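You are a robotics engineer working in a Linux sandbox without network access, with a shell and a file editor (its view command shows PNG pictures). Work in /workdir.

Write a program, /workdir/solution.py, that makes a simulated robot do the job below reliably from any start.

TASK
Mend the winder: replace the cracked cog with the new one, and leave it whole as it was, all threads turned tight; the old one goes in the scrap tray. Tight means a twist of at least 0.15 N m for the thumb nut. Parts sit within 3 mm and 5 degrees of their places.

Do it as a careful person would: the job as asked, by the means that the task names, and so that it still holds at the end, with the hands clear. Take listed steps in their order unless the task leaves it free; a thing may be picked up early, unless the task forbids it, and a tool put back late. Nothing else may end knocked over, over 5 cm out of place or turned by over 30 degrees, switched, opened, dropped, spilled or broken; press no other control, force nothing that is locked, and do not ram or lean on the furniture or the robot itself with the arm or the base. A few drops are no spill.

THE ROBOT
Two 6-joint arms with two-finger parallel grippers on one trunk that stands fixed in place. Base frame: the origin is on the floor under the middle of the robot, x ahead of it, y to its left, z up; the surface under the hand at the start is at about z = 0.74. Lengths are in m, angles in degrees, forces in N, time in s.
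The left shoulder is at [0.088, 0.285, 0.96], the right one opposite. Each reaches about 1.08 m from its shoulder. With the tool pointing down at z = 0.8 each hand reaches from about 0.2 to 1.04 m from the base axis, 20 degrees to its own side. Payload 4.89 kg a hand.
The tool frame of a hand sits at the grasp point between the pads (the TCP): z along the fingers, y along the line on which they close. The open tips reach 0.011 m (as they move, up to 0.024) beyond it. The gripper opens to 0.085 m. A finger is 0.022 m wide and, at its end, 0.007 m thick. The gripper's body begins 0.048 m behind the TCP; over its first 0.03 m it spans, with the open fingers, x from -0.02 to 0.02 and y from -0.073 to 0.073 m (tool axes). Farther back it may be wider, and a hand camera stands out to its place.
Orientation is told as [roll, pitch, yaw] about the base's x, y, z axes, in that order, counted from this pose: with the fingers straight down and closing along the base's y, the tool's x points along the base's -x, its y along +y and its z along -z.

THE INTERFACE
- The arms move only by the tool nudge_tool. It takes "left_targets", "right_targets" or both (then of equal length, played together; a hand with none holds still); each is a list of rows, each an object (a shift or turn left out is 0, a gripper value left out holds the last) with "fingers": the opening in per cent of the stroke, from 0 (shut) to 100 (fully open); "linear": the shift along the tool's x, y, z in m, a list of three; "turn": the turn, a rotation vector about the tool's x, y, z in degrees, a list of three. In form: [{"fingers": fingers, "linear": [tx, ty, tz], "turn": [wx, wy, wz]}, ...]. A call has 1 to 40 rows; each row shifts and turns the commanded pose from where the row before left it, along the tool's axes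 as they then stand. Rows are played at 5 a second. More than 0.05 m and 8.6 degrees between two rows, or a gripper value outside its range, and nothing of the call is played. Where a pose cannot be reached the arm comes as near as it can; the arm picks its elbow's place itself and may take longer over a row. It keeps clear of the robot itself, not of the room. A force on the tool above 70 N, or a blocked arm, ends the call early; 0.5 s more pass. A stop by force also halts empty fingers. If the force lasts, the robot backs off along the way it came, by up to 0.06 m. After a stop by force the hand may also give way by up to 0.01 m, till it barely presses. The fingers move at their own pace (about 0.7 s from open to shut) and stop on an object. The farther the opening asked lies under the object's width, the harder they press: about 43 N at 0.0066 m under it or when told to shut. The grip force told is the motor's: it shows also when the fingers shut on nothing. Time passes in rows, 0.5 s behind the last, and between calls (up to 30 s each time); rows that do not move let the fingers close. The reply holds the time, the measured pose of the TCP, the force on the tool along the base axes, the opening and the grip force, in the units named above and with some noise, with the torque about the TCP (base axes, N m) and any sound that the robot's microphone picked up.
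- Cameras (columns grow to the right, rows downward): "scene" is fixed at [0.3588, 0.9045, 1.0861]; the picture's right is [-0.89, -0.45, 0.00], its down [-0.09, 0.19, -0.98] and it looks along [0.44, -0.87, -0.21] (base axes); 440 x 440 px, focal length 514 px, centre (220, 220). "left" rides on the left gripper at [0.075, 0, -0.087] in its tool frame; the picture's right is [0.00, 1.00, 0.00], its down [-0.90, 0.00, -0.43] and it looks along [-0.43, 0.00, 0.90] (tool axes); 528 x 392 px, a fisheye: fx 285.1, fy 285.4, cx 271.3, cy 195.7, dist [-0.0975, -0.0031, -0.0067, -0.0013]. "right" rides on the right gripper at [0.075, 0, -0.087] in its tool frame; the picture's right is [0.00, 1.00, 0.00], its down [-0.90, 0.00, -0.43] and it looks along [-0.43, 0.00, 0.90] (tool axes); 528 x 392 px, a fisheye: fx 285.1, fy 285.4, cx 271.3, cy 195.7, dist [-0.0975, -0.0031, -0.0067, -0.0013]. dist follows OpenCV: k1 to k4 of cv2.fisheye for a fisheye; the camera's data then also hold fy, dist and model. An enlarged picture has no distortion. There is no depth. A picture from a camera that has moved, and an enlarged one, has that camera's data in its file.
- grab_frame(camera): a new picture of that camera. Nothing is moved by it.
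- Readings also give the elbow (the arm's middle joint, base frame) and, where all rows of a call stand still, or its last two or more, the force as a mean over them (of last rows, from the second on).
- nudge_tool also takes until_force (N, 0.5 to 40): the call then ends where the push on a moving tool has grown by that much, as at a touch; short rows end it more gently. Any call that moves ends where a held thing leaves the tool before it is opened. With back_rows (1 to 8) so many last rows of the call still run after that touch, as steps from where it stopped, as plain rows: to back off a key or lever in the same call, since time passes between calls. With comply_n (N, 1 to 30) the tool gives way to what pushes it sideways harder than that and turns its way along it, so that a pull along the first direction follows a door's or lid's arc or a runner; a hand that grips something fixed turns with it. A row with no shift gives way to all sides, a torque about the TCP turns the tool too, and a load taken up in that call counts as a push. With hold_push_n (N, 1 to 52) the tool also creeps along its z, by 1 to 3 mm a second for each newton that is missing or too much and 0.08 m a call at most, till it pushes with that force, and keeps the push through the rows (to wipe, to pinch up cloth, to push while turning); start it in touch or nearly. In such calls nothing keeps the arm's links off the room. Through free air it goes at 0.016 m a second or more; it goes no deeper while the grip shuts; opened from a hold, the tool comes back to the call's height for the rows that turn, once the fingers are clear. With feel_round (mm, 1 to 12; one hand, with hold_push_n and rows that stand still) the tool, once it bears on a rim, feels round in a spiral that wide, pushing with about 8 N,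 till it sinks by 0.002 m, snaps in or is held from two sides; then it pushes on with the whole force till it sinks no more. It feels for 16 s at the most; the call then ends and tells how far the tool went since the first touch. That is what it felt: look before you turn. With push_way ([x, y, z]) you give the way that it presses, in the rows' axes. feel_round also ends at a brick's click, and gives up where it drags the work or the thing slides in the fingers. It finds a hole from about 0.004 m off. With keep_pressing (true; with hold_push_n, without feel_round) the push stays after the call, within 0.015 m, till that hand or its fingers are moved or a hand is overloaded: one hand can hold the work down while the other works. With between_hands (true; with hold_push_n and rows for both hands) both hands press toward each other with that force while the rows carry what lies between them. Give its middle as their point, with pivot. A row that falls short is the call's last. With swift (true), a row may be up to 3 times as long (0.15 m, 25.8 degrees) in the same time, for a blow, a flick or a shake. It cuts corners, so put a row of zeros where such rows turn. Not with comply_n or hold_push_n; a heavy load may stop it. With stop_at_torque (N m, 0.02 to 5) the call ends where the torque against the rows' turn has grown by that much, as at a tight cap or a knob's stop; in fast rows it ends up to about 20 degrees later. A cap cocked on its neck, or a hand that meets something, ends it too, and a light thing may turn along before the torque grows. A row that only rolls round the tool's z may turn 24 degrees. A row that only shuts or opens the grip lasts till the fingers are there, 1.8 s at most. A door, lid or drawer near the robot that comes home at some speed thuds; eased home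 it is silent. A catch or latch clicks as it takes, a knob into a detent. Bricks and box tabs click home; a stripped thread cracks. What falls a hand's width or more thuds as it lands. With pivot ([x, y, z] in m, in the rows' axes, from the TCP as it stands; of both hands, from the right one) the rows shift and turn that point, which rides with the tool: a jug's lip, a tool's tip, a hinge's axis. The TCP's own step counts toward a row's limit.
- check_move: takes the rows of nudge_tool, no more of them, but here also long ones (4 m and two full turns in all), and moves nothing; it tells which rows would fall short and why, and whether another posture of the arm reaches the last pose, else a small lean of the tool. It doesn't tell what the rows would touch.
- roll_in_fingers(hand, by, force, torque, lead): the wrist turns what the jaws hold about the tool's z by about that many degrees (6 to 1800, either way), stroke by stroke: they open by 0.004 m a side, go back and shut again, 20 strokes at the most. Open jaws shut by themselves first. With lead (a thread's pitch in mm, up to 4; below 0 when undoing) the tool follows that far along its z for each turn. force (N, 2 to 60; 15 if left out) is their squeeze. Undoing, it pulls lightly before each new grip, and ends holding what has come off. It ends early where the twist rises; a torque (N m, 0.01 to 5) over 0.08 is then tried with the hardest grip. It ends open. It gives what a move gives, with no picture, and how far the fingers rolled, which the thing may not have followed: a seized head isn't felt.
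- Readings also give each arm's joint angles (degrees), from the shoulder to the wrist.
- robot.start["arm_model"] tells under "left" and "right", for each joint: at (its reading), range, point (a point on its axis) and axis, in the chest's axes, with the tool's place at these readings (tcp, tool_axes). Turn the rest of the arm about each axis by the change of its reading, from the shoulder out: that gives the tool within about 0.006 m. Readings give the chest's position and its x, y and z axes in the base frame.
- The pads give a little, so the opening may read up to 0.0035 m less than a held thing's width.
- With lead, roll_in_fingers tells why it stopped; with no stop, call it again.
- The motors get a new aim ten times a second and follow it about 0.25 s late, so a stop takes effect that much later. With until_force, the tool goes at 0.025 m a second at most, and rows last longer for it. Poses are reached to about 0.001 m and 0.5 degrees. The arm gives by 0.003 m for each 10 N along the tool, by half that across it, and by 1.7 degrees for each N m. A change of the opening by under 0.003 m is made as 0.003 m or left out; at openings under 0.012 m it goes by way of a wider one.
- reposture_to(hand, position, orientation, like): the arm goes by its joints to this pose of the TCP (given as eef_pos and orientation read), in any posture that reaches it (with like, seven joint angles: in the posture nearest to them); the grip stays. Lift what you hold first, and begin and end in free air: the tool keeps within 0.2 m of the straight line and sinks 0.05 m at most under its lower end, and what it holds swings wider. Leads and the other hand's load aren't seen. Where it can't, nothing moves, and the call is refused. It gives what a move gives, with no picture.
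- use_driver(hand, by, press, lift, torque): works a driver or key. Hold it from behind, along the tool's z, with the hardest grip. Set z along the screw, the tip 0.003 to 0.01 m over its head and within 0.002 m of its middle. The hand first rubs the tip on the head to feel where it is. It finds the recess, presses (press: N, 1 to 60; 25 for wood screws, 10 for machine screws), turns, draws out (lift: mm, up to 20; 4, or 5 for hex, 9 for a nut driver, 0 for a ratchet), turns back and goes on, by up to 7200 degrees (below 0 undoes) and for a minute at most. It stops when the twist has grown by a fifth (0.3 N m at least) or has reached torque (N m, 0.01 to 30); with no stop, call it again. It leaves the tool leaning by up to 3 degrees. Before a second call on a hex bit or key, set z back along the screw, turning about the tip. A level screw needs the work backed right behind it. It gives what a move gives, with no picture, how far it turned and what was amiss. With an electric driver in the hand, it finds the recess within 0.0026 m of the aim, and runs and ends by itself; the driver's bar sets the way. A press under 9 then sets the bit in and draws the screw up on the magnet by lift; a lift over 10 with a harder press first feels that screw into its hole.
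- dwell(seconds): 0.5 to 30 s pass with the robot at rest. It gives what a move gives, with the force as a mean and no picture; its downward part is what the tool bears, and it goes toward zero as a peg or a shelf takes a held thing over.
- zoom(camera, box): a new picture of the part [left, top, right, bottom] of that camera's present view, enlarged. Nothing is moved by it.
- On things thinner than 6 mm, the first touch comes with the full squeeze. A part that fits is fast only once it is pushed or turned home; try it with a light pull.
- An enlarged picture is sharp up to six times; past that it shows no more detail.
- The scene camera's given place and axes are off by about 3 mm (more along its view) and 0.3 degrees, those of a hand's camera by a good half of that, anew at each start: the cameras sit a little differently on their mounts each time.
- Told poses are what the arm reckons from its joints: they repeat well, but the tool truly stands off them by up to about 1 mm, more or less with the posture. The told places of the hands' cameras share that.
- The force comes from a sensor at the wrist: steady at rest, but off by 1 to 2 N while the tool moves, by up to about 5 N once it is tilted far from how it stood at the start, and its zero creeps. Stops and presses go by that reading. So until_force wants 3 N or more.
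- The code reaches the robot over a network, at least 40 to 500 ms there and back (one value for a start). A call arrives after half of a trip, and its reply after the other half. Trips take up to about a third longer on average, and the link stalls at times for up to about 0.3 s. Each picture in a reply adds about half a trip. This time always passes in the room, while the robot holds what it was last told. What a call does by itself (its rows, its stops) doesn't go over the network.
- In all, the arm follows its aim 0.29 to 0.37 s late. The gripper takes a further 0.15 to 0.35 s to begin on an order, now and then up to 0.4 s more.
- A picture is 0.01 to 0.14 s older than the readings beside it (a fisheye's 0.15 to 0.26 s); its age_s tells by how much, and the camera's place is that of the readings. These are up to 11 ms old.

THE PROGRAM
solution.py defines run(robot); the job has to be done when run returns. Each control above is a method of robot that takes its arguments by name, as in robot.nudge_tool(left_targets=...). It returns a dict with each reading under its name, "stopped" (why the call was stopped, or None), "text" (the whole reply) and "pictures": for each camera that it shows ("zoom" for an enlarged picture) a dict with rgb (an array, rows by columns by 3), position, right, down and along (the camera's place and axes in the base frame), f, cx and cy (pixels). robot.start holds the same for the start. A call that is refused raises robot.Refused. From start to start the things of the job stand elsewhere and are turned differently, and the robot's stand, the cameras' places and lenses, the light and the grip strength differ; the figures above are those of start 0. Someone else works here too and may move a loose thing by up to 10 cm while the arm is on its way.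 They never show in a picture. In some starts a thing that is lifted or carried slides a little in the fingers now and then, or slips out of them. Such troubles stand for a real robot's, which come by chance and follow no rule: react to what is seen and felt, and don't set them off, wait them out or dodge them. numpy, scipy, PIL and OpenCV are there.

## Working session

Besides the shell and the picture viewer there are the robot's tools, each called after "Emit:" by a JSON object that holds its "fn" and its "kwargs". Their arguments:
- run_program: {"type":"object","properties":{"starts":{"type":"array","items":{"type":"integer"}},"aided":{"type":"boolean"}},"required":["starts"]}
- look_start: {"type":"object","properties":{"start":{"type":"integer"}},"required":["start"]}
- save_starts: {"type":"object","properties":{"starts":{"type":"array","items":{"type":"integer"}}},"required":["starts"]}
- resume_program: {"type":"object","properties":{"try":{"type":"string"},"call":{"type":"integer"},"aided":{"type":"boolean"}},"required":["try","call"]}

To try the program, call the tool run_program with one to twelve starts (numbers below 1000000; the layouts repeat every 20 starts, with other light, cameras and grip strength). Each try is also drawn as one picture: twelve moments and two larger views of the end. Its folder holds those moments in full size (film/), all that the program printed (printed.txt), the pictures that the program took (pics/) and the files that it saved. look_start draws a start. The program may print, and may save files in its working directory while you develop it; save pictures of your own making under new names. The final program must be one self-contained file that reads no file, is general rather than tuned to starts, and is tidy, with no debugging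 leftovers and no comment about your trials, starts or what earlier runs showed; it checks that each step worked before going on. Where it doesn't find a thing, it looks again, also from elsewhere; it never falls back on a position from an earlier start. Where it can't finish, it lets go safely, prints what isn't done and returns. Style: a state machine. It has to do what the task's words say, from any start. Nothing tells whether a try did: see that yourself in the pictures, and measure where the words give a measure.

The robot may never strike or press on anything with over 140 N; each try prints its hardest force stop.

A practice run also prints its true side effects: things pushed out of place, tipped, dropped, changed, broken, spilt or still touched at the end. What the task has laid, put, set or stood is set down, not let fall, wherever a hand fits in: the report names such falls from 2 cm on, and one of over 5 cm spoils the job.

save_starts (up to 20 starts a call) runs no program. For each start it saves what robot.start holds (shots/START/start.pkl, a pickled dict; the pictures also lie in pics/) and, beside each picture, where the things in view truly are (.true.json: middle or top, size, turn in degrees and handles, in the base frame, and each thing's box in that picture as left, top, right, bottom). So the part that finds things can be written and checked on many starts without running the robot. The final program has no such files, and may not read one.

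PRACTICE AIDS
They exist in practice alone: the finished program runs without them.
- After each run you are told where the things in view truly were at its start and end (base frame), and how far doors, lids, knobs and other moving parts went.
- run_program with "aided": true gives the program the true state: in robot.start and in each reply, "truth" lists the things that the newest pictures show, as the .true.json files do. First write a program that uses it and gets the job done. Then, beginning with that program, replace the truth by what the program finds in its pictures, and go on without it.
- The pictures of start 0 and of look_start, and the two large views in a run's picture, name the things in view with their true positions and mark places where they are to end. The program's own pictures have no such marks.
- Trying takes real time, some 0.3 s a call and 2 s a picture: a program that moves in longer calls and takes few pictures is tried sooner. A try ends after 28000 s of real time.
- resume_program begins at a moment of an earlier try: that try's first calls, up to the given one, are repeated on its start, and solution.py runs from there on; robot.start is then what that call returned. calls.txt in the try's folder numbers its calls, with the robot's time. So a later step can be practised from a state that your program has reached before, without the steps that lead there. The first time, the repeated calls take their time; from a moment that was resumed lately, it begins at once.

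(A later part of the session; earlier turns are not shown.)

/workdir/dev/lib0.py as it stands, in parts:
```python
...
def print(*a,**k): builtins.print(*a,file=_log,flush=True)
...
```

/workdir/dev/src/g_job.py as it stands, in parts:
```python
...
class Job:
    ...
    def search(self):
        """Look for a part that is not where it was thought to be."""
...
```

View /workdir/runs/024_start35/film.png

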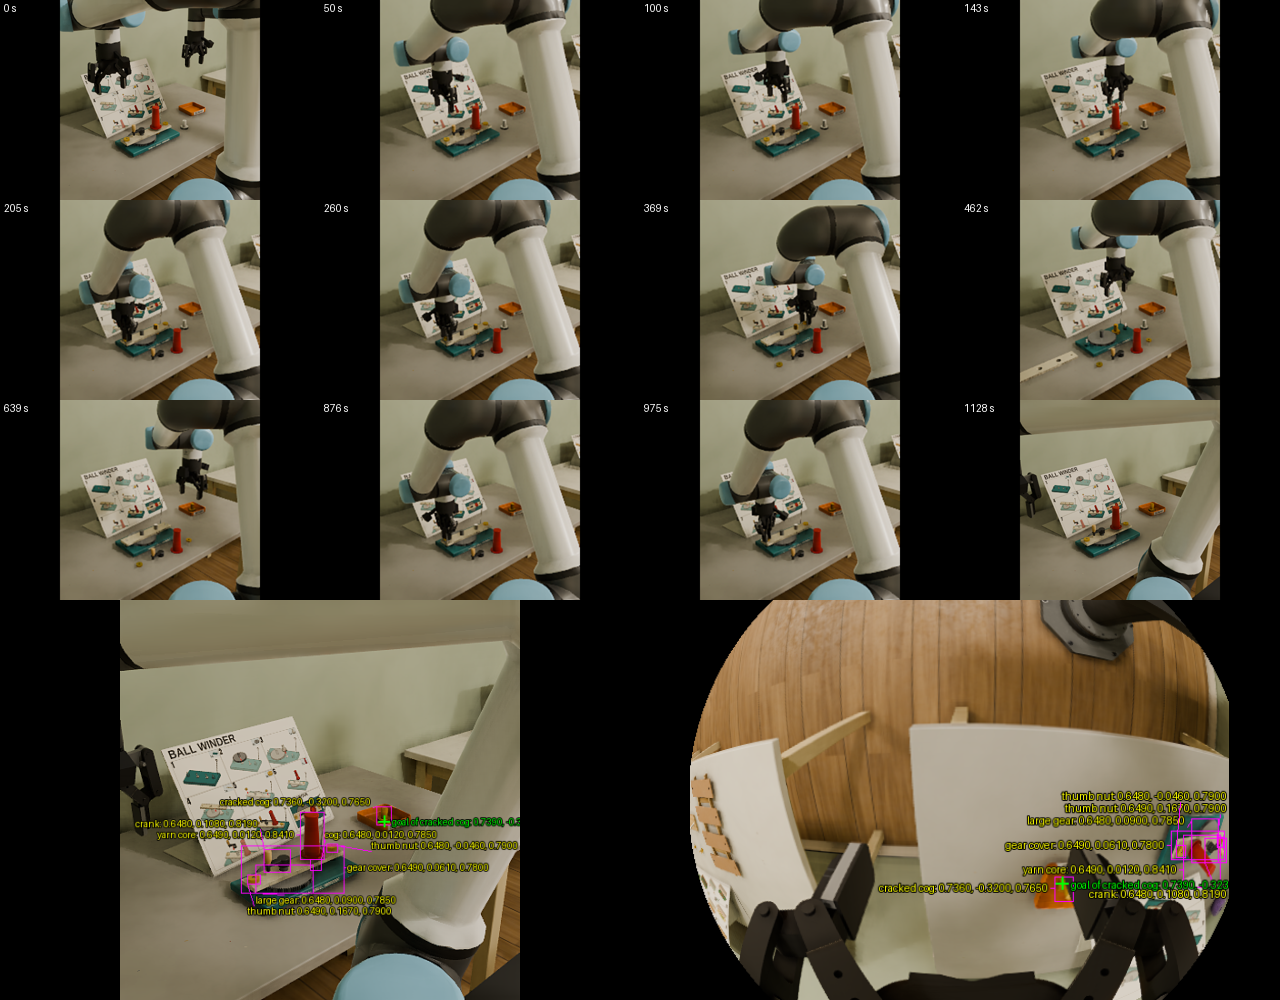

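```bash
cd /workdir; python3 - <<'EOF'
import numpy as np
for s in (33,35,36):
    L=[l.split() for l in open(f'runs/024_start{s}/calls.txt')]
    t=np.array([0]+[float(l[1]) for l in L]); d=np.diff(t)
    print(s,' '.join((f'{x:.1f}' if l[3]=='nudge_tool' else l[3][0].upper()) for x,l in zip(d,L))[-1150:])
EOF
grep -n "screw fit" -A60 runs/021_start0/log.txt | cut -c1-170 | head -70
```

```text
33  Z 6.4 G 3.2 Z G 1.8 1.6 1.2 2.2 3.3 6.2 Z 1.7 2.4 1.6 1.3 Z 3.8 G 3.3 Z G 2.0 2.2 1.2 1.1 1.6 3.2 6.0 G Z 2.0 2.3 1.4 1.3 Z 3.2 G 3.8 Z 1.7 1.9 1.2 1.2 1.2 1.1 1.6 1.6 5.4 G Z 2.7 1.2 1.5 6.9 1.8 1.6 1.3 G Z 4.4 G 3.6 Z 1.5 1.1 1.2 1.2 1.5 1.2 1.2 1.2 2.2 1.6 6.0 G Z 2.5 1.2 4.2 1.8 1.6 1.4 G Z 6.8 G 3.9 Z 1.5 1.6 1.2 1.5 1.6 3.6 G Z 2.0 1.2 2.1 5.6 1.9 1.0 1.4 1.2 1.1 1.2 1.2 2.6 2.9 3.0 3.0 2.9 3.2 3.0 3.0 2.9 3.0 3.0 3.2 2.9 3.0 3.0 3.1 2.8 7.4 3.0 7.6 2.7 7.4 3.4 2.4 1.7 1.4 1.4 1.4 1.5 1.8 1.8 1.8 1.7 1.8 1.8 1.7 1.8 1.8 1.8 1.7 1.8 1.8 1.8 1.7 1.8 1.8 1.8 1.7 1.8 1.8 1.8 1.7 1.8 1.4 1.3 G Z 4.9 G 3.7 Z 1.5 1.2 1.1 1.2 1.6 1.2 1.1 1.2 1.2 2.2 1.6 3.3 G Z 1.7 1.2 2.0 5.5 2.0 1.0 1.8 1.2 2.5 3.2 3.4 3.2 3.5 2.9 3.4 3.2 3.4 3.4 3.5 3.0 3.8 3.0 3.4 2.9 3.4 7.4 3.4 7.6 3.4 7.3 3.4 2.3 2.0 1.3 1.4 1.4 1.6 1.7 1.8 1.8 1.7 1.8 1.8 1.8 1.7 1.8 1.8 1.8 1.7 1.8 1.8 1.7 2.0 1.8 1.8 1.7 1.8 1.8 1.8 1.8 1.8 1.3 G Z 3.7 G 3.1 Z 1.4 1.2 1.1 1.2 3.4 1.2 2.0 1.5 4.4 G Z 2.7 1.2 2.6 1.7 1.4 1.8 G Z 4.7 G 3.4 Z 1.4 1.2 1.1 1.2 3.0 1.2 1.5 1.6 3.8 G Z 2.5 1.2 1.2 1.2 1.1 1.9 7.9 1.7 1.6 1.8 1.5 1.8 3.2 1.6 1.8 G Z 4.7 G 3.3 G G Z 4.6 G G Z 2.5 4.0
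35  2.3 3.6 6.4 Z 1.6 2.6 1.7 1.6 Z 4.2 G 3.4 Z G 2.2 2.1 1.3 1.8 3.3 6.8 Z 2.1 2.6 1.7 1.6 Z 3.0 6.7 4.2 G Z Z 4.7 Z 1.9 2.3 1.4 1.7 1.7 4.0 G Z 2.3 2.5 1.5 1.5 Z 3.2 4.8 5.6 G Z Z 4.0 Z 1.9 1.4 1.3 1.3 2.4 1.3 1.3 1.4 1.4 1.8 1.7 4.4 G Z 2.7 1.3 4.2 2.0 1.5 1.6 G Z 5.0 G 4.1 Z 1.7 1.7 1.4 2.3 1.7 6.2 G Z 2.7 1.3 4.3 1.9 1.7 1.5 G Z 6.9 G 4.1 Z 1.7 1.8 1.3 1.3 1.4 1.5 1.7 3.8 G Z 2.2 1.4 2.2 5.7 2.2 1.1 1.5 1.5 2.7 3.4 3.1 3.3 3.2 3.3 3.1 3.4 2.9 3.1 3.2 3.5 3.1 3.4 3.5 3.4 3.5 7.8 3.1 7.7 3.2 7.5 3.6 3.2 1.9 1.6 1.5 1.5 2.0 1.9 1.9 2.0 1.9 2.0 1.9 1.9 2.0 1.9 1.9 2.0 1.9 1.9 1.9 2.0 1.9 2.0 1.9 1.9 2.0 1.9 1.9 1.8 1.5 G Z 5.0 G 4.0 Z 1.7 1.7 1.3 1.7 1.8 3.7 G Z 2.0 1.4 1.3 1.3 2.3 5.8 2.1 1.1 2.0 1.3 1.4 1.3 1.3 2.9 3.3 3.5 3.2 3.1 3.3 3.2 3.1 3.3 3.5 3.1 3.1 3.3 3.4 3.1 3.4 3.1 7.9 3.4 7.7 2.9 7.7 3.4 3.5 1.9 1.5 1.6 1.5 1.5 2.0 1.9 1.9 2.0 1.9 1.9 2.0 1.9 1.9 2.0 1.9 1.9 2.0 1.9 1.9 2.0 1.9 2.0 1.9 1.9 1.7 1.6 G Z 3.9 G 3.1 Z 1.7 1.3 1.4 3.5 1.3 1.8 1.7 4.5 G Z 2.6 1.3 2.6 1.9 1.8 1.9 G Z 4.9 G 3.5 Z 1.7 1.3 1.4 1.3 3.1 1.4 1.3 1.3 1.4 1.7 1.7 3.8 G Z 2.8 1.4 2.7 1.9 1.5 1.9 2.4 1.9 3.6 1.7 1.7 G Z 4.8 G 3.2 G G Z 4.6 G G Z 2.5 4.3
36 G Z 21.6 G 3.1 Z G 2.0 1.5 1.0 1.1 1.2 1.1 1.8 3.3 6.3 Z 1.6 2.5 1.5 1.3 Z 3.8 G 3.3 Z G 1.8 1.1 1.1 1.1 2.1 1.1 1.5 3.1 4.4 G Z 1.7 2.6 1.3 1.3 Z 3.1 G Z Z 3.8 Z 1.4 1.1 1.1 1.1 2.1 1.2 1.3 1.5 5.1 G Z 2.3 1.2 3.9 2.2 1.5 1.3 G Z 4.4 G Z 3.8 Z 1.4 1.1 1.1 1.1 1.7 1.1 2.1 1.5 5.9 G Z 2.3 1.1 1.1 4.1 1.7 1.3 1.3 G Z 6.5 G Z Z 3.7 Z 1.4 1.1 1.1 1.1 1.5 1.1 1.1 1.1 1.1 2.0 1.5 5.0 G Z 2.1 1.1 2.0 5.6 1.9 0.9 1.8 1.0 2.5 2.9 3.3 2.9 3.0 3.0 3.4 3.3 3.3 3.0 3.3 2.9 2.9 3.1 3.3 3.1 3.3 7.3 2.9 7.3 3.3 7.5 3.3 2.2 1.7 1.3 1.2 1.4 1.4 1.7 1.7 1.6 1.7 1.7 1.7 1.7 1.7 1.7 1.7 1.7 1.7 1.3 1.3 G Z 4.3 G 3.5 Z 1.3 1.5 1.1 1.5 1.5 3.5 G Z 1.7 1.1 2.2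 5.7 1.9 1.1 1.3 1.1 1.1 1.1 1.2 2.6 3.0 3.1 2.9 3.4 2.8 3.3 2.9 2.9 3.1 2.9 2.9 2.9 2.9 3.1 3.1 2.9 7.5 2.9 7.3 3.3 8.3 3.3 2.1 1.9 1.3 1.3 1.4 1.5 1.7 1.7 1.7 1.7 1.7 1.7 1.7 1.7 1.7 1.7 1.7 1.7 1.7 1.7 1.7 1.7 1.7 1.7 1.7 1.7 1.7 1.7 1.3 1.3 G Z 3.6 G Z 3.3 Z 1.4 1.0 1.1 1.1 3.3 1.1 1.1 1.1 1.1 1.9 1.4 4.3 G Z 2.6 1.0 2.3 1.7 1.7 1.7 G Z 4.5 G Z 3.2 Z 1.5 1.1 2.9 1.0 1.1 1.1 1.1 1.5 1.5 3.6 G Z 2.5 1.1 1.1 1.1 2.6 1.7 1.5 1.7 1.5 1.7 1.0 1.1 1.2 3.1 1.5 1.5 G Z 4.6 G Z 3.0 G G Z 4.4 G Z G Z 2.1 3.9
205:[#283 t604] screw fit right nut left tries 2
206-      play#290 9 {'stop_at_torque': 0.15} tool [699.2 153.4 816.3] yaw -89.7 e [ 0.39 -0.26  0.25] F [-1.  -0.2 -0.4] M [ 0.07 -0.09  0.03] w 24.8   
207-      play#292 9 {'stop_at_torque': 0.15} tool [699.  153.5 816.1] yaw -89.8 e [ 0.19 -0.16  0.55] F [-0.9  0.8 -0.9] M [ 0.05 -0.25  0.02] w 24.8   
208-      play#294 9 {'stop_at_torque': 0.15} tool [698.9 153.6 815.7] yaw -89.7 e [ 0.09 -0.06  0.65] F [-0.2  0.   0. ] M [ 0.06 -0.05  0.02] w 24.8   
209-      play#296 9 {'stop_at_torque': 0.15} tool [699.1 153.6 814.9] yaw -89.9 e [ 0.29 -0.06  0.35] F [-1.9  0.3 -0.9] M [ 0.13 -0.38  0.02] w 24.8   
210-      play#298 9 {'stop_at_torque': 0.15} tool [698.6 153.3 814.9] yaw -89.9 e [-0.21 -0.36  0.85] F [-1.3 -0.1 -0.6] M [ 0.12 -0.26  0.  ] w 24.8   
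211-      play#300 9 {'stop_at_torque': 0.15} tool [698.6 153.6 814.4] yaw -89.8 e [-0.21 -0.06  0.85] F [-0.1  0.5  0.1] M [ 0.01 -0.08  0.03] w 24.8   
212-      play#302 9 {'stop_at_torque': 0.15} tool [699.  153.4 813. ] yaw -89.7 e [ 0.19 -0.26 -0.05] F [ 0.   0.1 -0.7] M [0.01 0.12 0.02] w 24.8   
213-      play#304 9 {'stop_at_torque': 0.15} tool [698.4 153.8 812.8] yaw -89.7 e [-0.41  0.14  0.25] F [-1.7  0.4 -0.6] M [ 0.1  -0.33  0.04] w 24.8   
214-      play#306 31 {'stop_at_torque': 0.15} tool [698.6 153.2 812.3] yaw -89.7 e [-0.21 -0.46  0.25] F [-0.4 -0.5 -0.9] M [0.11 0.   0.01] w 24.8   
215-      play#308 31 {'stop_at_torque': 0.15} tool [698.5 153.7 812.1] yaw -89.8 e [-0.31  0.04  0.55] F [-1.4  0.5 -0.2] M [ 0.1  -0.29  0.03] w 24.8   
216-      play#310 31 {'stop_at_torque': 0.15} tool [698.3 153.3 811.2] yaw -89.7 e [-0.51 -0.36  0.15] F [-1.2  0.3 -0.5] M [ 0.09 -0.24  0.04] w 24.8   
217-      play#312 31 {'stop_at_torque': 0.15} tool [698.3 153.  811.5] yaw 75.2 e [0. 0. 0.] F [-0.9  0.5 -0.7] M [-0.02 -0.07 -0.11] w 24.8 stopped in row 5 ( the torqu
218-      play#318 5  tool [698.2 153.2 811.7] yaw 28.5 e [-0.1  0.2  0.2] F [-1.6  0.6  0.7] M [0.   0.02 0.05] w 24.8   
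219-      play#319 5  tool [698.2 153.2 811.7] yaw 26.6 e [-0.1  0.2  0.2] F [-0.6 -0.3 -1.3] M [ 0.08 -0.01  0.03] w 24.8   
220-      play#320 5  tool [698.2 153.2 811.7] yaw 24.7 e [-0.1  0.2  0.2] F [-0.5 -0.2 -0.2] M [0.07 0.04 0.06] w 24.8   
221-      play#321 5  tool [698.2 153.2 811.7] yaw 22.6 e [-0.1  0.2  0.2] F [ 1.2  0.2 -0.5] M [0.08 0.01 0.06] w 24.3   
222-      play#322 5  tool [698.2 153.2 811.7] yaw 20.5 e [-0.1  0.2  0.2] F [-1.9  0.3 -0.2] M [-0.08 -0.17  0.05] w 24.3   
223-      play#323 5  tool [698.2 153.3 811.7] yaw 18.4 e [-0.1  0.3  0.2] F [-0.5  0.4 -0.4] M [-0.01 -0.07  0.04] w 24.0   
224-      play#324 5  tool [698.2 153.3 811.7] yaw 16.6 e [-0.1  0.3  0.2] F [-0.3 -0.2 -0.9] M [ 0.08 -0.01 -0.03] w 24.0   
225-      play#325 5  tool [698.2 153.3 811.7] yaw 14.4 e [-0.1  0.3  0.2] F [-1.3  0.8  0.1] M [-0.04 -0.08 -0.08] w 23.5   
226-      play#326 5  tool [698.2 153.3 811.7] yaw 12.3 e [-0.1  0.3  0.2] F [-0.3  0.5 -0.3] M [-0.03 -0.1  -0.01] w 23.2   
227-      play#327 5  tool [698.2 153.3 811.7] yaw 10.5 e [-0.1  0.3  0.2] F [ 0.7 -0.4 -0.8] M [ 0.17 -0.08  0.04] w 23.2   
228-      play#328 5  tool [698.2 153.3 811.7] yaw 8.6 e [-0.1  0.3  0.2] F [ 0.   0.7 -0.2] M [ 0.09 -0.09  0.08] w 23.2   
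229-      play#329 5  tool [698.2 153.3 811.7] yaw 6.7 e [-0.1  0.3  0.2] F [-1.6  0.8  1.1] M [-0.11 -0.02  0.12] w 23.2   
230-      play#330 5  tool [698.2 153.3 811.7] yaw 4.8 e [-0.1  0.3  0.2] F [ 0.8 -0.7 -0.4] M [ 0.16 -0.03  0.16] w 23.2   
231-      play#331 5  tool [698.1 153.3 811.7] yaw 2.6 e [-0.2  0.3  0.2] F [-1.6  0.9  0.6] M [ 0.01 -0.05  0.2 ] w 23.2   
232-      play#332 5  tool [698.1 153.3 811.7] yaw 0.7 e [-0.2  0.3  0.2] F [-1.6 -0.7 -0.3] M [-0.14 -0.19  0.14] w 23.2   
233-      play#333 5  tool [698.1 153.3 811.7] yaw -1.3 e [-0.2  0.3  0.2] F [-0.7  1.3  0. ] M [ 0.04 -0.03  0.21] w 23.2   
234-      play#334 5  tool [698.  153.3 811.7] yaw -3.3 e [-0.3  0.3  0.2] F [-0.8  1.3  0.5] M [-0.21  0.11  0.25] w 23.2   
235-      play#335 5  tool [698.  153.3 811.7] yaw -5.3 e [-0.3  0.3  0.2] F [ 0.4  0.2 -0.5] M [ 0.27 -0.08  0.19] w 23.2   
236-      play#336 5  tool [698.  153.3 811.7] yaw -7.3 e [-0.3  0.3  0.2] F [-0.9 -1.7 -0.7] M [ 0.19 -0.14  0.17] w 23.2   
237-      play#337 5  tool [697.9 153.3 811.6] yaw -9.1 e [-0.4  0.3  0.1] F [-1.1  0.7  0.5] M [-0.16  0.12  0.33] w 23.2   
238-[#339 t748] check_seat fit right nut left tries 2
239-    measure winder p066,p067 True [0.69] (699.2,260.8,740.0) yaw -1.0 tilt 0.0 0.4s
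240-    measure right nut p067 True [0.96] (698.0,153.9,785.0) yaw -1.0 tilt 0.0 0.0s
241-[#341 t748] judge fit right nut left tries 2
242-[#341 t748] step_done fit right nut left tries 2
243-[#341 t748] next_step fit right nut left tries 2
244-[#341 t748] locate fit left nut left tries 0
245-    grasp left True ((0, 0, 6), True, array([ 0., -0., 90.])) 0.2s
246-    missing p068 [] [0.78, 0.84] 0.0s
247-    grasp left True ((0, 0, 6), True, array([ 0., -0., 90.])) 0.1s
248-    measure left nut p069 False [0.12] (582.3,396.1,740.0) yaw 179.5 tilt 0.0 0.1s
249-[#345 t758] search fit left nut left tries 1
250-    spots left nut p070,p071,p072 [[636.0, 424.0, 746.0], [785.0, -2.0, 753.0], [767.0, 23.0, 770.0], [750.0, 47.0, 782.0], [736.0, 66.0, 811.0]] TRUE [634. 423. 745.
251-    identify left nut p073,p075,p077 spot [635.71 423.78 746.36] True [0.92, 0.92, 0.92, 0.91] rate [0.86] (634.6,422.6,740.0) yaw 24.0 tilt 0.0 mid [634.57 422.59 74
252-[#360 t791] judge fit left nut left tries 2
253-[#360 t791] locate fit left nut left tries 2
254-    grasp left True ((0, 0, 6), True, array([ 0., -0., 90.])) 0.1s
255-      play#361 4  tool [634.2 422.7 960.3] yaw 89.9 e [-0.44  0.16  0.25] F [-0.7 -0.8 -0.4] M [ 0.14 -0.06 -0.01] w 84.8   
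256-    missing p079 [] [0.92] 0.0s
257-    grasp left True ((0, 0, 6), True, array([ 0., -0., 90.])) 0.1s
258-    measure left nut p080 True [0.95] (634.6,423.2,740.0) yaw 24.0 tilt 0.0 0.1s
259-[#364 t802] take fit left nut left tries 3
260-      play#368 4 {'until_force': 6} tool [634.5 423.2 765.8] yaw 89.8 e [-0.11  0.04 -0.19] F [-0.4  0.5  0.5] M [-0.04 -0.05  0.01] w 44.8   
261-[#370 t811] lift fit left nut left tries 3
262-      play#371 4 {'until_force': 8} tool [635.2 423.6 777.7] yaw 89.9 e [ 0.7   0.43 -0.14] F [-1.1 -0.3  0.1] M [ 0.07 -0.15 -0.02] w 24.8   
263-[#371 t813] deliver fit left nut left tries 3
264-[#371 t813] fit_part fit left nut left tries 3
265-    measure winder p081,p082 True [0.73] (698.3,259.8,740.0) yaw -0.9 tilt 0.0 0.3s
--
271:[#380 t831] screw fit left nut left tries 4
272-      play#385 9 {'stop_at_torque': 0.15} tool [700.1 366.3 816. ] yaw -89.8 e [-0.05 -0.19  0.05] F [-1.8  0.1  0.1] M [ 0.   -0.18  0.03] w 23.2   
273-      play#387 9 {'stop_at_torque': 0.15} tool [700.  366.5 815.8] yaw -89.7 e [-0.15  0.01  0.35] F [-1.3 -0.3 -0.4] M [ 0.11 -0.22  0.03] w 23.2   
274-      play#389 9 {'stop_at_torque': 0.15} tool [699.9 366.3 815.6] yaw -89.9 e [-0.25 -0.19  0.65] F [-1.1 -0.4 -0.1] M [ 0.08 -0.08  0.02] w 23.2   
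275-      play#391 9 {'stop_at_torque': 0.15} tool [699.9 366.8 814.9] yaw -89.9 e [-0.24  0.31  0.45] F [-1.9  2.4 -0.4] M [0.06 0.01 0.02] w 23.2   
276-      play#393 9 {'stop_at_torque': 0.15} tool [699.9 367.  814.6] yaw -89.9 e [-0.24  0.51  0.65] F [-1.9  2.3  0.2] M [ 0.24 -0.04  0.02] w 23.2   
277-      play#395 9 {'stop_at_torque': 0.15} tool [699.8 367.2 814. ] yaw -89.9 e [-0.34  0.71  0.55] F [-2.2  1.9  2.3] M [ 0.28 -0.04  0.02] w 23.2   
278-      play#397 9 {'stop_at_torque': 0.15} tool [699.7 367.  813.3] yaw -90.0 e [-0.44  0.51  0.35] F [-2.3  2.6  0.1] M [0.19 0.   0.03] w 23.2   
```

```bash
cd /workdir; python3 - <<'EOF'
import numpy as np,glob
for s in range(32,44):
    L=[l.split() for l in open(f'runs/024_start{s}/calls.txt')]
    t=np.array([0]+[float(l[1]) for l in L]); d=np.diff(t)
    # find last slow strokes, then count nudges until next grab_frame
    out=[];i=0
    while i<len(L)-6:
        if all(L[i+k][3]=='nudge_tool' for k in range(6)) and d[i]>6.5 and d[i+2]>6.5 and not d[i+4]>6.5 and d[i+1]<4.5:
            j=i
            while L[j][3]=='nudge_tool': j+=1
            out.append((int(L[j][0])-3,j-i-12,round(d[i+4],1))); i=j
        i+=1
    print(s,out)
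EOF
cat > solution.py <<'EOF'
import numpy as np
def run(robot):
    def show(tag, r): print(tag, np.round(r["left_moment"], 3), np.round(r["left_force"], 1), round(r["left_orientation"][2], 1), r["left_grip_width"])
    def nut():
        r = robot.grab_frame(camera="left"); return [(t["centre"], t["yaw"]) for t in r["truth"] if t["name"] == "thumb nut"]
    print(nut())
    print("hold rest", [robot.nudge_tool(left_targets=[{}] * 3)["left_moment"][2] for _ in range(8)])
    print("hold dwell3", [robot.dwell(seconds=3)["left_moment"][2] for _ in range(8)])
    print("hold rows20", [robot.nudge_tool(left_targets=[{}] * 20)["left_moment"][2] for _ in range(8)])
    robot.nudge_tool(left_targets=[{"fingers": 42}])
    print("idle rest", [robot.nudge_tool(left_targets=[{}] * 3)["left_moment"][2] for _ in range(8)])
    print("idle dwell3", [robot.dwell(seconds=3)["left_moment"][2] for _ in range(8)])
    print(robot.dwell(seconds=3)["text"])
    robot.nudge_tool(left_targets=[{"fingers": 0}])
    for k in range(10):
        robot.nudge_tool(left_targets=[{"turn": [0, 0, 2]}])
        print(k, round(np.mean([robot.dwell(seconds=1)["left_moment"][2] for _ in range(6)]), 3), nut())
    robot.nudge_tool(left_targets=[{"fingers": 42}])
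EOF
```

```text
32 [(381, 20, np.float64(2.7)), (468, 22, np.float64(2.2))]
33 [(329, 24, np.float64(2.4)), (411, 23, np.float64(2.3))]
34 [(394, 28, np.float64(2.4)), (472, 19, np.float64(2.9))]
35 [(353, 22, np.float64(3.2)), (431, 20, np.float64(3.5))]
36 [(359, 12, np.float64(2.2)), (437, 22, np.float64(2.1))]
37 [(377, 24, np.float64(3.2)), (542, 102, np.float64(2.5))]
38 [(323, 23, np.float64(2.3)), (403, 22, np.float64(2.1))]
39 [(346, 26, np.float64(2.2)), (427, 25, np.float64(2.4))]
40 [(359, 46, np.float64(2.1)), (466, 45, np.float64(2.2))]
41 [(334, 24, np.float64(2.4)), (442, 46, np.float64(2.4))]
42 [(337, 22, np.float64(3.6)), (410, 16, np.float64(2.6))]
43 [(425, 89, np.float64(1.9)), (505, 23, np.float64(2.4))]
```

Emit:
{"fn": "resume_program", "kwargs": {"try": "024_start36", "call": 359, "aided": true}}

```text
start 36: the program ran to its end; ended at 979 s after 125 calls; force stops 0; side effects: none; picture: runs/025_start36/film.png
truly, at the start (base frame, m): large gear middle [0.65, 0.14, 0.785], turned -90.0 degrees; cog middle [0.497, -0.062, 0.761], turned -28.0 degrees; gear cover middle [0.65, 0.11, 0.78], turned -90.0 degrees; yarn core middle [0.65, 0.062, 0.841], turned -90.0 degrees; thumb nut middle [0.65, 0.217, 0.79], turned -90.0 degrees; thumb nut middle [0.65, 0.004, 0.79], turned -90.0 degrees; crank middle [0.65, 0.157, 0.819], turned -90.0 degrees; scrap top [0.614, -0.145, 0.744], turned -15.0 degrees; scrap tray middle [0.614, -0.145, 0.752], turned -15.0 degrees; winder base middle [0.653, 0.093, 0.811], turned -90.0 degrees
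truly, at the end (base frame, m): large gear middle [0.649, 0.139, 0.785], turned -90.0 degrees; cog middle [0.648, 0.062, 0.785], turned -30.0 degrees; gear cover middle [0.649, 0.109, 0.78], turned -90.0 degrees; yarn core middle [0.514, 0.066, 0.787], turned -90.0 degrees; thumb nut middle [0.529, 0.246, 0.745], turned 90.0 degrees; thumb nut middle [0.648, 0.003, 0.79], turned -116.0 degrees; crank middle [0.53, 0.158, 0.764], turned -90.0 degrees; cracked cog middle [0.612, -0.144, 0.765], turned -90.0 degrees; scrap top [0.614, -0.145, 0.744], turned -15.0 degrees; winder base middle [0.652, 0.092, 0.811], turned -90.0 degrees; scrap tray middle [0.614, -0.145, 0.752], turned -15.0 degrees; leaflet middle [0.984, 0.034, 0.873], turned -75.0 degrees
[([0.529, 0.246, 0.745], 90.0), ([0.648, 0.004, 0.79], -102.0)]
hold rest [0.15, 0.2, 0.22, 0.17, 0.19, 0.18, 0.15, 0.18]
hold dwell3 [0.16, 0.16, 0.19, 0.14, 0.16, 0.14, 0.15, 0.14]
hold rows20 [0.1, 0.08, 0.14, 0.14, 0.12, 0.15, 0.14, 0.09]
idle rest [0.0, -0.01, 0.0, -0.01, -0.01, 0.0, -0.01, 0.0]
idle dwell3 [-0.01, -0.01, -0.01, -0.01, 0.0, -0.01, -0.01, 0.0]
t: 867.0
left_eef_pos: [0.6475, 0.0033, 0.8109]
left_orientation: [0.1, -0.2, 6.5]
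left_force: [0.7, 0.6, -0.3]
left_mean force: [0.88, 0.23, -0.38]
left_moment: [-0.07, 0.08, -0.01]
left_grip_width: 0.0352
left_grip_force: 0.1
left_joint angles: [24.7, 42.1, 0.0, 82.6, 124.8, 90.2, 31.2]
left_elbow: [0.316, 0.2951, 1.2758]
right_eef_pos: [0.4204, -0.5201, 1.0801]
right_orientation: [0.1, 0.0, -0.1]
right_force: [-0.2, -0.9, -1.0]
right_mean force: [-0.28, -0.77, -1.04]
right_moment: [0.14, -0.02, 0.01]
right_grip_width: 0.0851
right_grip_force: 0.1
right_joint angles: [-36.5, -19.3, 0.0, 115.0, 95.6, 90.0, -36.5]
right_elbow: [-0.049, -0.3309, 1.361]
chest position: [-0.0, 0.0001, 0.9598]
chest axes: [[1.0, 0.0, 0.0], [0.0, 1.0, 0.0], [0.0, 0.0, 1.0]]
0 0.172 [([0.529, 0.246, 0.745], 90.0), ([0.648, 0.003, 0.79], -106.0)]
1 0.193 [([0.529, 0.246, 0.745], 90.0), ([0.648, 0.003, 0.79], -108.0)]
2 0.207 [([0.529, 0.246, 0.745], 90.0), ([0.648, 0.003, 0.79], -109.0)]
3 0.218 [([0.529, 0.246, 0.745], 90.0), ([0.648, 0.003, 0.79], -111.0)]
4 0.205 [([0.529, 0.246, 0.745], 90.0), ([0.648, 0.003, 0.79], -112.0)]
5 0.188 [([0.529, 0.246, 0.745], 90.0), ([0.648, 0.003, 0.79], -113.0)]
6 0.205 [([0.529, 0.246, 0.745], 90.0), ([0.648, 0.003, 0.79], -114.0)]
7 0.173 [([0.529, 0.246, 0.745], 90.0), ([0.648, 0.003, 0.79], -115.0)]
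8 0.192 [([0.529, 0.246, 0.745], 90.0), ([0.648, 0.003, 0.79], -115.0)]
9 0.19 [([0.529, 0.246, 0.745], 90.0), ([0.648, 0.003, 0.79], -116.0)]
```

```bash
cd /workdir; cat > solution.py <<'EOF'
import numpy as np
def run(robot):
    def nut():
        r = robot.grab_frame(camera="left"); return [t["yaw"] for t in r["truth"] if t["name"] == "thumb nut"], r["left_grip_width"], r["left_grip_force"], r["left_orientation"][2]
    print("hold rest", [robot.nudge_tool(left_targets=[{}] * 3)["left_moment"][2] for _ in range(8)])
    print(nut())
    for k in range(22):
        a = robot.nudge_tool(left_targets=[{"turn": [0, 0, 2]}] + [{}] * 2)["left_moment"][2]
        b = [robot.nudge_tool(left_targets=[{}])["left_moment"][2] for _ in range(3)]
        print(k, a, b, round(np.mean([a] + b), 2), nut())
    robot.nudge_tool(left_targets=[{"fingers": 42}])
    print("idle rest", [robot.nudge_tool(left_targets=[{}] * 3)["left_moment"][2] for _ in range(4)])
EOF
for r in runs/022_start2[1345678] runs/022_start3[01] runs/021_start{0,1,4,5,7,8,12,14,15,17,18,19}; do python3 - $r <<'EOF'
import sys,re
out=[];on=False
for l in open(sys.argv[1]+'/log.txt'):
    if l.startswith('[#'):
        if on and out: print(sys.argv[1][5:],' '.join(out))
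        on=' screw ' in l; out=[]
    elif on:
        m=re.search(r'play#\d+ (\d+) (\{.*\})? .*yaw (\S+).*M \[(.*?)\] w (\S+)',l)
        if m:
            mz=float(m[4].split()[2])
            if m[2]:
                if 'stopped' in l: out.append(f'[S{float(m[3]):.0f} w{m[5]}]')
            elif m[1]=='5': out.append(f'{mz*100:.0f}')
EOF
done | cut -c1-330
```

```text
022_start21 [S77 w23.2] 8 13 10 16 19 20 19 26 26 29
022_start21 [S66 w23.2] 0 -3 -6 4 4 9 9 11 23 12 18 21 15 25 24
022_start23 [S74 w24.7] 4 8 6 8 11 1 3 -2 -1 -4 -7 -6 9 7 14 15 16 21 19 21 21 18 29 37
022_start23 [S-88 w23.3] 3 11 7 10 5 15 8 16 5 19 12 6 3 -5 -1 -3 -4 -9 -8 11 16 19 26 24 18 23 26 35
022_start24 [S60 w23.2] 4 4 1 -2 -2 -5 3 8 8 11 11 10 15 14 16 19 24 31
022_start24 [S76 w23.2] 7 14 15 12 19 20 15 14 21 21 19 18 13 16 12 19 14 12 17 13 8 2 7 10 1 -2 -3 -2 -8 -12 -4 12 20 21 21 [S90 w24.3] 6 7 2 2 -1 -1 -7 -8 -4 11 18 23 25 26
022_start27 [S87 w23.1] 11 13 10 17 18 12 17 15 19 13 12 10 15 9 5 1 -1 -3 -3 -6 -11 4 13 21 25 30 26
022_start27 [S76 w23.1] 12 15 14 16 16 22 15 20 25 20 32
022_start31 [S76 w23.1] 9 13 14 14 16 17 19 18 25 26 24 36
022_start31 [S62 w23.1] 2 -2 -2 -1 -4 4 9 12 12 19 16 14 20 21 22 29 31
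021_start0 [S75 w24.8] 5 3 6 6 5 4 -3 -8 -1 4 8 12 16 20 14 21 25 19 17 33
021_start0 [S76 w23.2] 5 4 15 11 10 18 17 26 20
021_start1 [S62 w23.2] 0 -3 -6 -8 -10 5 7 9 8 9 16 15 12 22 23 19 21 21 32
021_start1 [S81 w24.8] 12 15 10 6 6 9 0 -2 2 -5 -7 -16 -8 12 16 21 17 20 17 30 19 33
021_start4 [S78 w24.8] 12 11 12 13 9 12 7 6 3 0 2 -2 -4 2 7 15 15 21 15 24 22 22 29 22 17 20 20 18 15 14 19 17 18 2 7 [S76 w23.2] 19 28 27 28
021_start4 [S62 w23.2] 4 1 1 -1 -6 6 8 9 9 12 15 15 16 17 18 23 24 26 21 24 19 25 22 15 24 14 19 18 14 15 14 13 8 4 5 [S84 w23.2] 19 25 17 21 19 20 14 15 15 9 13 6 1 -2 -7 -12 -7 -1 16 27 31 22
021_start5 [S59 w23.1] 0 0 -1 -4 -6 -9 1 5 9 8 7 14 11 9 15 18 20 24 24
021_start5 [S79 w24.8] 2 4 6 5 5 -1 -5 -7 -7 -11 -7 6 7 14 5 12 9 24 15 26 17 23 28 19 27
021_start7 [S75 w24.8] 7 9 11 12 8 8 9 6 2 0 1 -5 -7 5 12 15 13 23 18 25 26 29
021_start7 [S76 w24.8] 7 6 5 6 6 0 -2 -5 2 5 11 13 23 17 6 12 12 21 21 29 32
021_start8 [S74 w24.8] 5 7 5 6 -1 0 -3 -5 -8 0 6 8 10 13 14 17 15 13 22 17 22 22 28 25
021_start8 [S78 w24.8] 1 1 -3 -3 -9 -4 2 6 7 5 5 9 13 15 13 20 20 24 32
021_start12 [S77 w23.2] 5 11 9 14 10 13 13 19 23 24
021_start12 [S76 w23.2] 7 13 19 16 18 17 13 21 17 26 28
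021_start14 [S79 w24.8] 12 16 13 13 11 13 9 6 5 3 0 -1 -3 -11 -5 13 15 17 16 25 22 26 27 27
021_start14 [S78 w24.8] 8 6 8 3 4 -2 -3 -4 -9 -1 8 12 13 10 14 14 21 24 26 24 32
021_start15 [S60 w23.2] 7 2 -3 -7 -4 6 6 7 9 9 8 14 13 14 16 18 20 23 28 28
021_start15 [S73 w23.2] 10 8 13 14 13 22 24 22 17 27 20 34
021_start17 [S77 w24.8] 9 8 17 6 11 6 3 4 -4 -7 -13 -5 3 9 6 9 18 16 12 23 26 28
021_start17 [S77 w24.8] 7 1 -6 -2 -3 -7 -9 3 6 8 10 12 8 20 9 23 19 28 29
021_start18 [S64 w23.1] -1 -2 -2 -8 5 7 10 11 9 12 11 13 15 19 20 25 24 23 23 24 30 28
021_start18 [S76 w24.8] 12 7 12 6 7 2 1 -3 -2 -6 -5 7 8 14 12 14 18 22 19 25 29 30
021_start19 [S83 w23.9] 12 9 19 18 16 20 14 15 4 1 1 -3 4 -10 -9 -12 -16 -18 4 7 13 24 15 24 30
021_start19 [S82 w24.5] 6 4 11 10 10 0 10 -1 -3 -5 -10 -3 -17 -15 0 12 13 10 13 26 23 18
```

Emit:
{"fn": "resume_program", "kwargs": {"try": "024_start42", "call": 410, "aided": true}}

```text
start 42: the program crashed; ended at 1037 s after 9 calls; force stops 0; side effects: yw nut0 is still touched; picture: runs/026_start42/film.png
truly, at the start (base frame, m): large gear middle [0.65, 0.14, 0.785], turned -90.0 degrees; cog middle [0.482, 0.136, 0.761], turned -85.0 degrees; gear cover middle [0.65, 0.11, 0.78], turned -90.0 degrees; yarn core middle [0.65, 0.062, 0.841], turned -90.0 degrees; thumb nut middle [0.65, 0.217, 0.79], turned -90.0 degrees; thumb nut middle [0.65, 0.004, 0.79], turned -90.0 degrees; crank middle [0.65, 0.157, 0.819], turned -90.0 degrees; scrap top [0.674, -0.224, 0.744], turned -120.0 degrees; scrap tray middle [0.674, -0.224, 0.752], turned -120.0 degrees; winder base middle [0.653, 0.093, 0.811], turned -90.0 degrees; leaflet middle [0.929, 0.202, 0.873], turned -89.0 degrees
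truly, at the end (base frame, m): large gear middle [0.649, 0.14, 0.785], turned -90.0 degrees; cog middle [0.649, 0.062, 0.785], turned -91.0 degrees; gear cover middle [0.649, 0.111, 0.78], turned -90.0 degrees; yarn core middle [0.515, 0.049, 0.787], turned -90.0 degrees; thumb nut middle [0.649, 0.217, 0.79], turned 68.0 degrees; thumb nut middle [0.648, 0.004, 0.79], turned 57.0 degrees; crank middle [0.529, 0.202, 0.764], turned -91.0 degrees; cracked cog middle [0.674, -0.222, 0.765], turned -91.0 degrees; scrap top [0.674, -0.224, 0.744], turned -120.0 degrees; winder base middle [0.652, 0.093, 0.811], turned -90.0 degrees; leaflet middle [0.929, 0.202, 0.873], turned -89.0 degrees; scrap tray middle [0.674, -0.224, 0.752], turned -120.0 degrees
hold rest [0.26, 0.23, 0.25, 0.25, 0.17, 0.19, 0.18, 0.17]
Traceback (most recent call last):
  File "solution.py", line 6, in run
    print(nut())
          ~~~^^
  File "solution.py", line 4, in nut
    r = robot.grab_frame(camera="left"); return [t["yaw"] for t in r["truth"] if t["name"] == "thumb nut"], r["left_grip_width"], r["left_grip_force"], r["left_orientation"][2]
                                                                                                            ~^^^^^^^^^^^^^^^^^^^
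KeyError: 'left_grip_width'
```

Emit:
{"fn": "resume_program", "kwargs": {"try": "024_start37", "call": 542, "aided": true}}

```text
start 37: the program crashed; ended at 1231 s after 9 calls; force stops 0; side effects: yw nut0 is still touched; picture: runs/027_start37/film.png
truly, at the start (base frame, m): large gear middle [0.7, 0.29, 0.785], turned -90.0 degrees; cog middle [0.759, -0.009, 0.761], turned 104.0 degrees; gear cover middle [0.7, 0.26, 0.78], turned -90.0 degrees; yarn core middle [0.7, 0.212, 0.841], turned -90.0 degrees; thumb nut middle [0.7, 0.367, 0.79], turned -90.0 degrees; thumb nut middle [0.7, 0.154, 0.79], turned -90.0 degrees; crank middle [0.7, 0.307, 0.819], turned -90.0 degrees; cracked cog middle [0.7, 0.212, 0.785], turned -90.0 degrees; scrap top [0.648, 0.009, 0.744], turned 77.0 degrees; scrap tray middle [0.648, 0.009, 0.752], turned 77.0 degrees; winder base middle [0.703, 0.243, 0.811], turned -90.0 degrees
truly, at the end (base frame, m): large gear middle [0.698, 0.289, 0.785], turned -90.0 degrees; cog middle [0.698, 0.211, 0.785], turned 104.0 degrees; gear cover middle [0.698, 0.26, 0.78], turned -90.0 degrees; yarn core middle [0.565, 0.215, 0.787], turned -90.0 degrees; thumb nut middle [0.698, 0.366, 0.79], turned 65.0 degrees; thumb nut middle [0.698, 0.153, 0.79], turned 61.0 degrees; crank middle [0.58, 0.308, 0.764], turned -90.0 degrees; cracked cog middle [0.65, 0.008, 0.765], turned -82.0 degrees; scrap top [0.648, 0.009, 0.744], turned 77.0 degrees; winder base middle [0.701, 0.242, 0.811], turned -90.0 degrees; leaflet middle [0.993, 0.234, 0.873], turned -90.0 degrees; scrap tray middle [0.648, 0.009, 0.752], turned 77.0 degrees
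hold rest [0.18, 0.21, 0.11, 0.22, 0.19, 0.2, 0.11, 0.14]
Traceback (most recent call last):
  File "solution.py", line 6, in run
    print(nut())
          ~~~^^
  File "solution.py", line 4, in nut
    r = robot.grab_frame(camera="left"); return [t["yaw"] for t in r["truth"] if t["name"] == "thumb nut"], r["left_grip_width"], r["left_grip_force"], r["left_orientation"][2]
                                                                                                            ~^^^^^^^^^^^^^^^^^^^
KeyError: 'left_grip_width'
```

```bash
cd /workdir; cat > solution.py <<'EOF'
import numpy as np
def run(robot):
    def nut():
        r = robot.grab_frame(camera="left"); return [t["yaw"] for t in r["truth"] if t["name"] == "thumb nut"][0]
    for k in range(40):
        r = robot.nudge_tool(left_targets=[{"turn": [0, 0, 2]}] + [{}] * 2)
        b = [robot.nudge_tool(left_targets=[{}])["left_moment"][2] for _ in range(3)]
        print(k, r["left_moment"][2], b, round(np.mean([r["left_moment"][2]] + b), 2), nut(), r["left_grip_width"], r["left_grip_force"], r["left_orientation"][2])
    robot.nudge_tool(left_targets=[{"fingers": 42}])
    print("idle rest", [robot.nudge_tool(left_targets=[{}] * 3)["left_moment"][2] for _ in range(4)])
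EOF
```

```text
(no output)
```

Emit:
{"fn": "resume_program", "kwargs": {"try": "024_start37", "call": 542, "aided": true}}

```text
start 37: the program ran to its end; ended at 1440 s after 205 calls; force stops 0; side effects: none; picture: runs/028_start37/film.png
truly, at the start (base frame, m): large gear middle [0.7, 0.29, 0.785], turned -90.0 degrees; cog middle [0.759, -0.009, 0.761], turned 104.0 degrees; gear cover middle [0.7, 0.26, 0.78], turned -90.0 degrees; yarn core middle [0.7, 0.212, 0.841], turned -90.0 degrees; thumb nut middle [0.7, 0.367, 0.79], turned -90.0 degrees; thumb nut middle [0.7, 0.154, 0.79], turned -90.0 degrees; crank middle [0.7, 0.307, 0.819], turned -90.0 degrees; cracked cog middle [0.7, 0.212, 0.785], turned -90.0 degrees; scrap top [0.648, 0.009, 0.744], turned 77.0 degrees; scrap tray middle [0.648, 0.009, 0.752], turned 77.0 degrees; winder base middle [0.703, 0.243, 0.811], turned -90.0 degrees
truly, at the end (base frame, m): large gear middle [0.698, 0.289, 0.785], turned -90.0 degrees; cog middle [0.698, 0.211, 0.785], turned 104.0 degrees; gear cover middle [0.698, 0.26, 0.78], turned -90.0 degrees; yarn core middle [0.565, 0.215, 0.787], turned -90.0 degrees; thumb nut middle [0.698, 0.366, 0.79], turned 62.0 degrees; thumb nut middle [0.698, 0.153, 0.79], turned 61.0 degrees; crank middle [0.58, 0.308, 0.764], turned -90.0 degrees; cracked cog middle [0.65, 0.008, 0.765], turned -82.0 degrees; scrap top [0.648, 0.009, 0.744], turned 77.0 degrees; winder base middle [0.701, 0.242, 0.811], turned -90.0 degrees; leaflet middle [0.993, 0.234, 0.873], turned -90.0 degrees; scrap tray middle [0.648, 0.009, 0.752], turned 77.0 degrees
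0 0.28 [0.17, 0.19, 0.19] 0.21 65.0 0.024 27.1 -7.1
1 0.31 [0.24, 0.22, 0.21] 0.24 65.0 0.024 26.8 -9.1
2 0.2 [0.16, 0.12, 0.08] 0.14 65.0 0.024 27.1 -11.0
3 0.28 [0.2, 0.2, 0.13] 0.2 64.0 0.0245 27.0 -13.3
4 0.18 [0.22, 0.14, 0.05] 0.15 64.0 0.0245 26.5 -15.0
5 0.18 [0.2, 0.14, 0.07] 0.15 64.0 0.0248 26.9 -17.3
6 0.21 [0.1, 0.08, 0.13] 0.13 64.0 0.0248 26.0 -19.2
7 0.24 [0.11, 0.16, 0.12] 0.16 64.0 0.0248 26.8 -21.0
8 0.16 [0.09, 0.12, 0.08] 0.11 64.0 0.0248 26.5 -23.3
9 0.16 [0.1, 0.03, -0.02] 0.07 63.0 0.0248 27.1 -25.2
10 0.09 [0.08, 0.02, 0.03] 0.05 63.0 0.0248 26.7 -27.3
11 0.1 [-0.05, 0.01, -0.02] 0.01 63.0 0.0248 26.5 -29.3
12 0.14 [0.01, 0.01, -0.02] 0.04 64.0 0.0248 26.5 -31.4
13 0.07 [0.0, 0.02, -0.02] 0.02 64.0 0.0248 27.2 -33.4
14 0.06 [-0.08, -0.05, -0.03] -0.02 64.0 0.0245 26.9 -35.6
15 -0.02 [-0.11, -0.06, -0.05] -0.06 64.0 0.0245 27.3 -37.4
16 0.04 [-0.09, -0.07, -0.02] -0.03 64.0 0.0245 26.9 -39.6
17 -0.01 [-0.14, -0.05, -0.06] -0.06 65.0 0.024 26.9 -41.7
18 -0.07 [-0.14, -0.13, -0.14] -0.12 65.0 0.0235 27.1 -43.8
19 0.01 [0.0, -0.06, -0.07] -0.03 65.0 0.0232 27.0 -45.4
20 0.18 [0.08, 0.07, 0.09] 0.11 65.0 0.0232 26.7 -47.2
21 0.27 [0.18, 0.13, 0.15] 0.18 65.0 0.0232 26.6 -49.0
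22 0.32 [0.21, 0.17, 0.18] 0.22 64.0 0.0235 26.9 -50.9
23 0.34 [0.21, 0.2, 0.17] 0.23 64.0 0.0235 26.9 -53.1
24 0.31 [0.23, 0.18, 0.18] 0.22 63.0 0.024 26.5 -55.0
25 0.29 [0.2, 0.14, 0.15] 0.2 63.0 0.024 26.8 -57.0
26 0.29 [0.2, 0.15, 0.15] 0.2 62.0 0.0245 27.1 -59.2
27 0.2 [0.16, 0.13, 0.11] 0.15 62.0 0.0245 26.7 -61.1
28 0.23 [0.16, 0.12, 0.12] 0.16 62.0 0.0245 26.5 -63.0
29 0.28 [0.14, 0.14, 0.1] 0.16 62.0 0.0248 26.7 -65.3
30 0.21 [0.15, 0.11, 0.09] 0.14 62.0 0.0248 26.3 -67.1
31 0.22 [0.16, 0.13, 0.07] 0.15 61.0 0.0248 26.7 -69.2
32 0.19 [0.14, 0.08, 0.07] 0.12 61.0 0.0248 26.1 -71.2
33 0.18 [0.03, 0.09, 0.02] 0.08 61.0 0.0248 27.5 -73.1
34 0.14 [0.06, 0.02, 0.02] 0.06 61.0 0.0248 27.4 -75.2
35 0.11 [-0.02, -0.01, -0.04] 0.01 61.0 0.0248 27.2 -77.3
36 0.11 [0.05, -0.01, -0.04] 0.03 61.0 0.0248 26.4 -79.4
37 0.05 [0.01, -0.09, -0.06] -0.02 61.0 0.0248 26.3 -81.5
38 0.05 [-0.03, -0.03, -0.11] -0.03 61.0 0.0245 27.4 -83.3
39 0.01 [-0.07, -0.09, -0.08] -0.06 62.0 0.0245 26.8 -85.5
idle rest [-0.01, -0.01, 0.0, 0.0]
```

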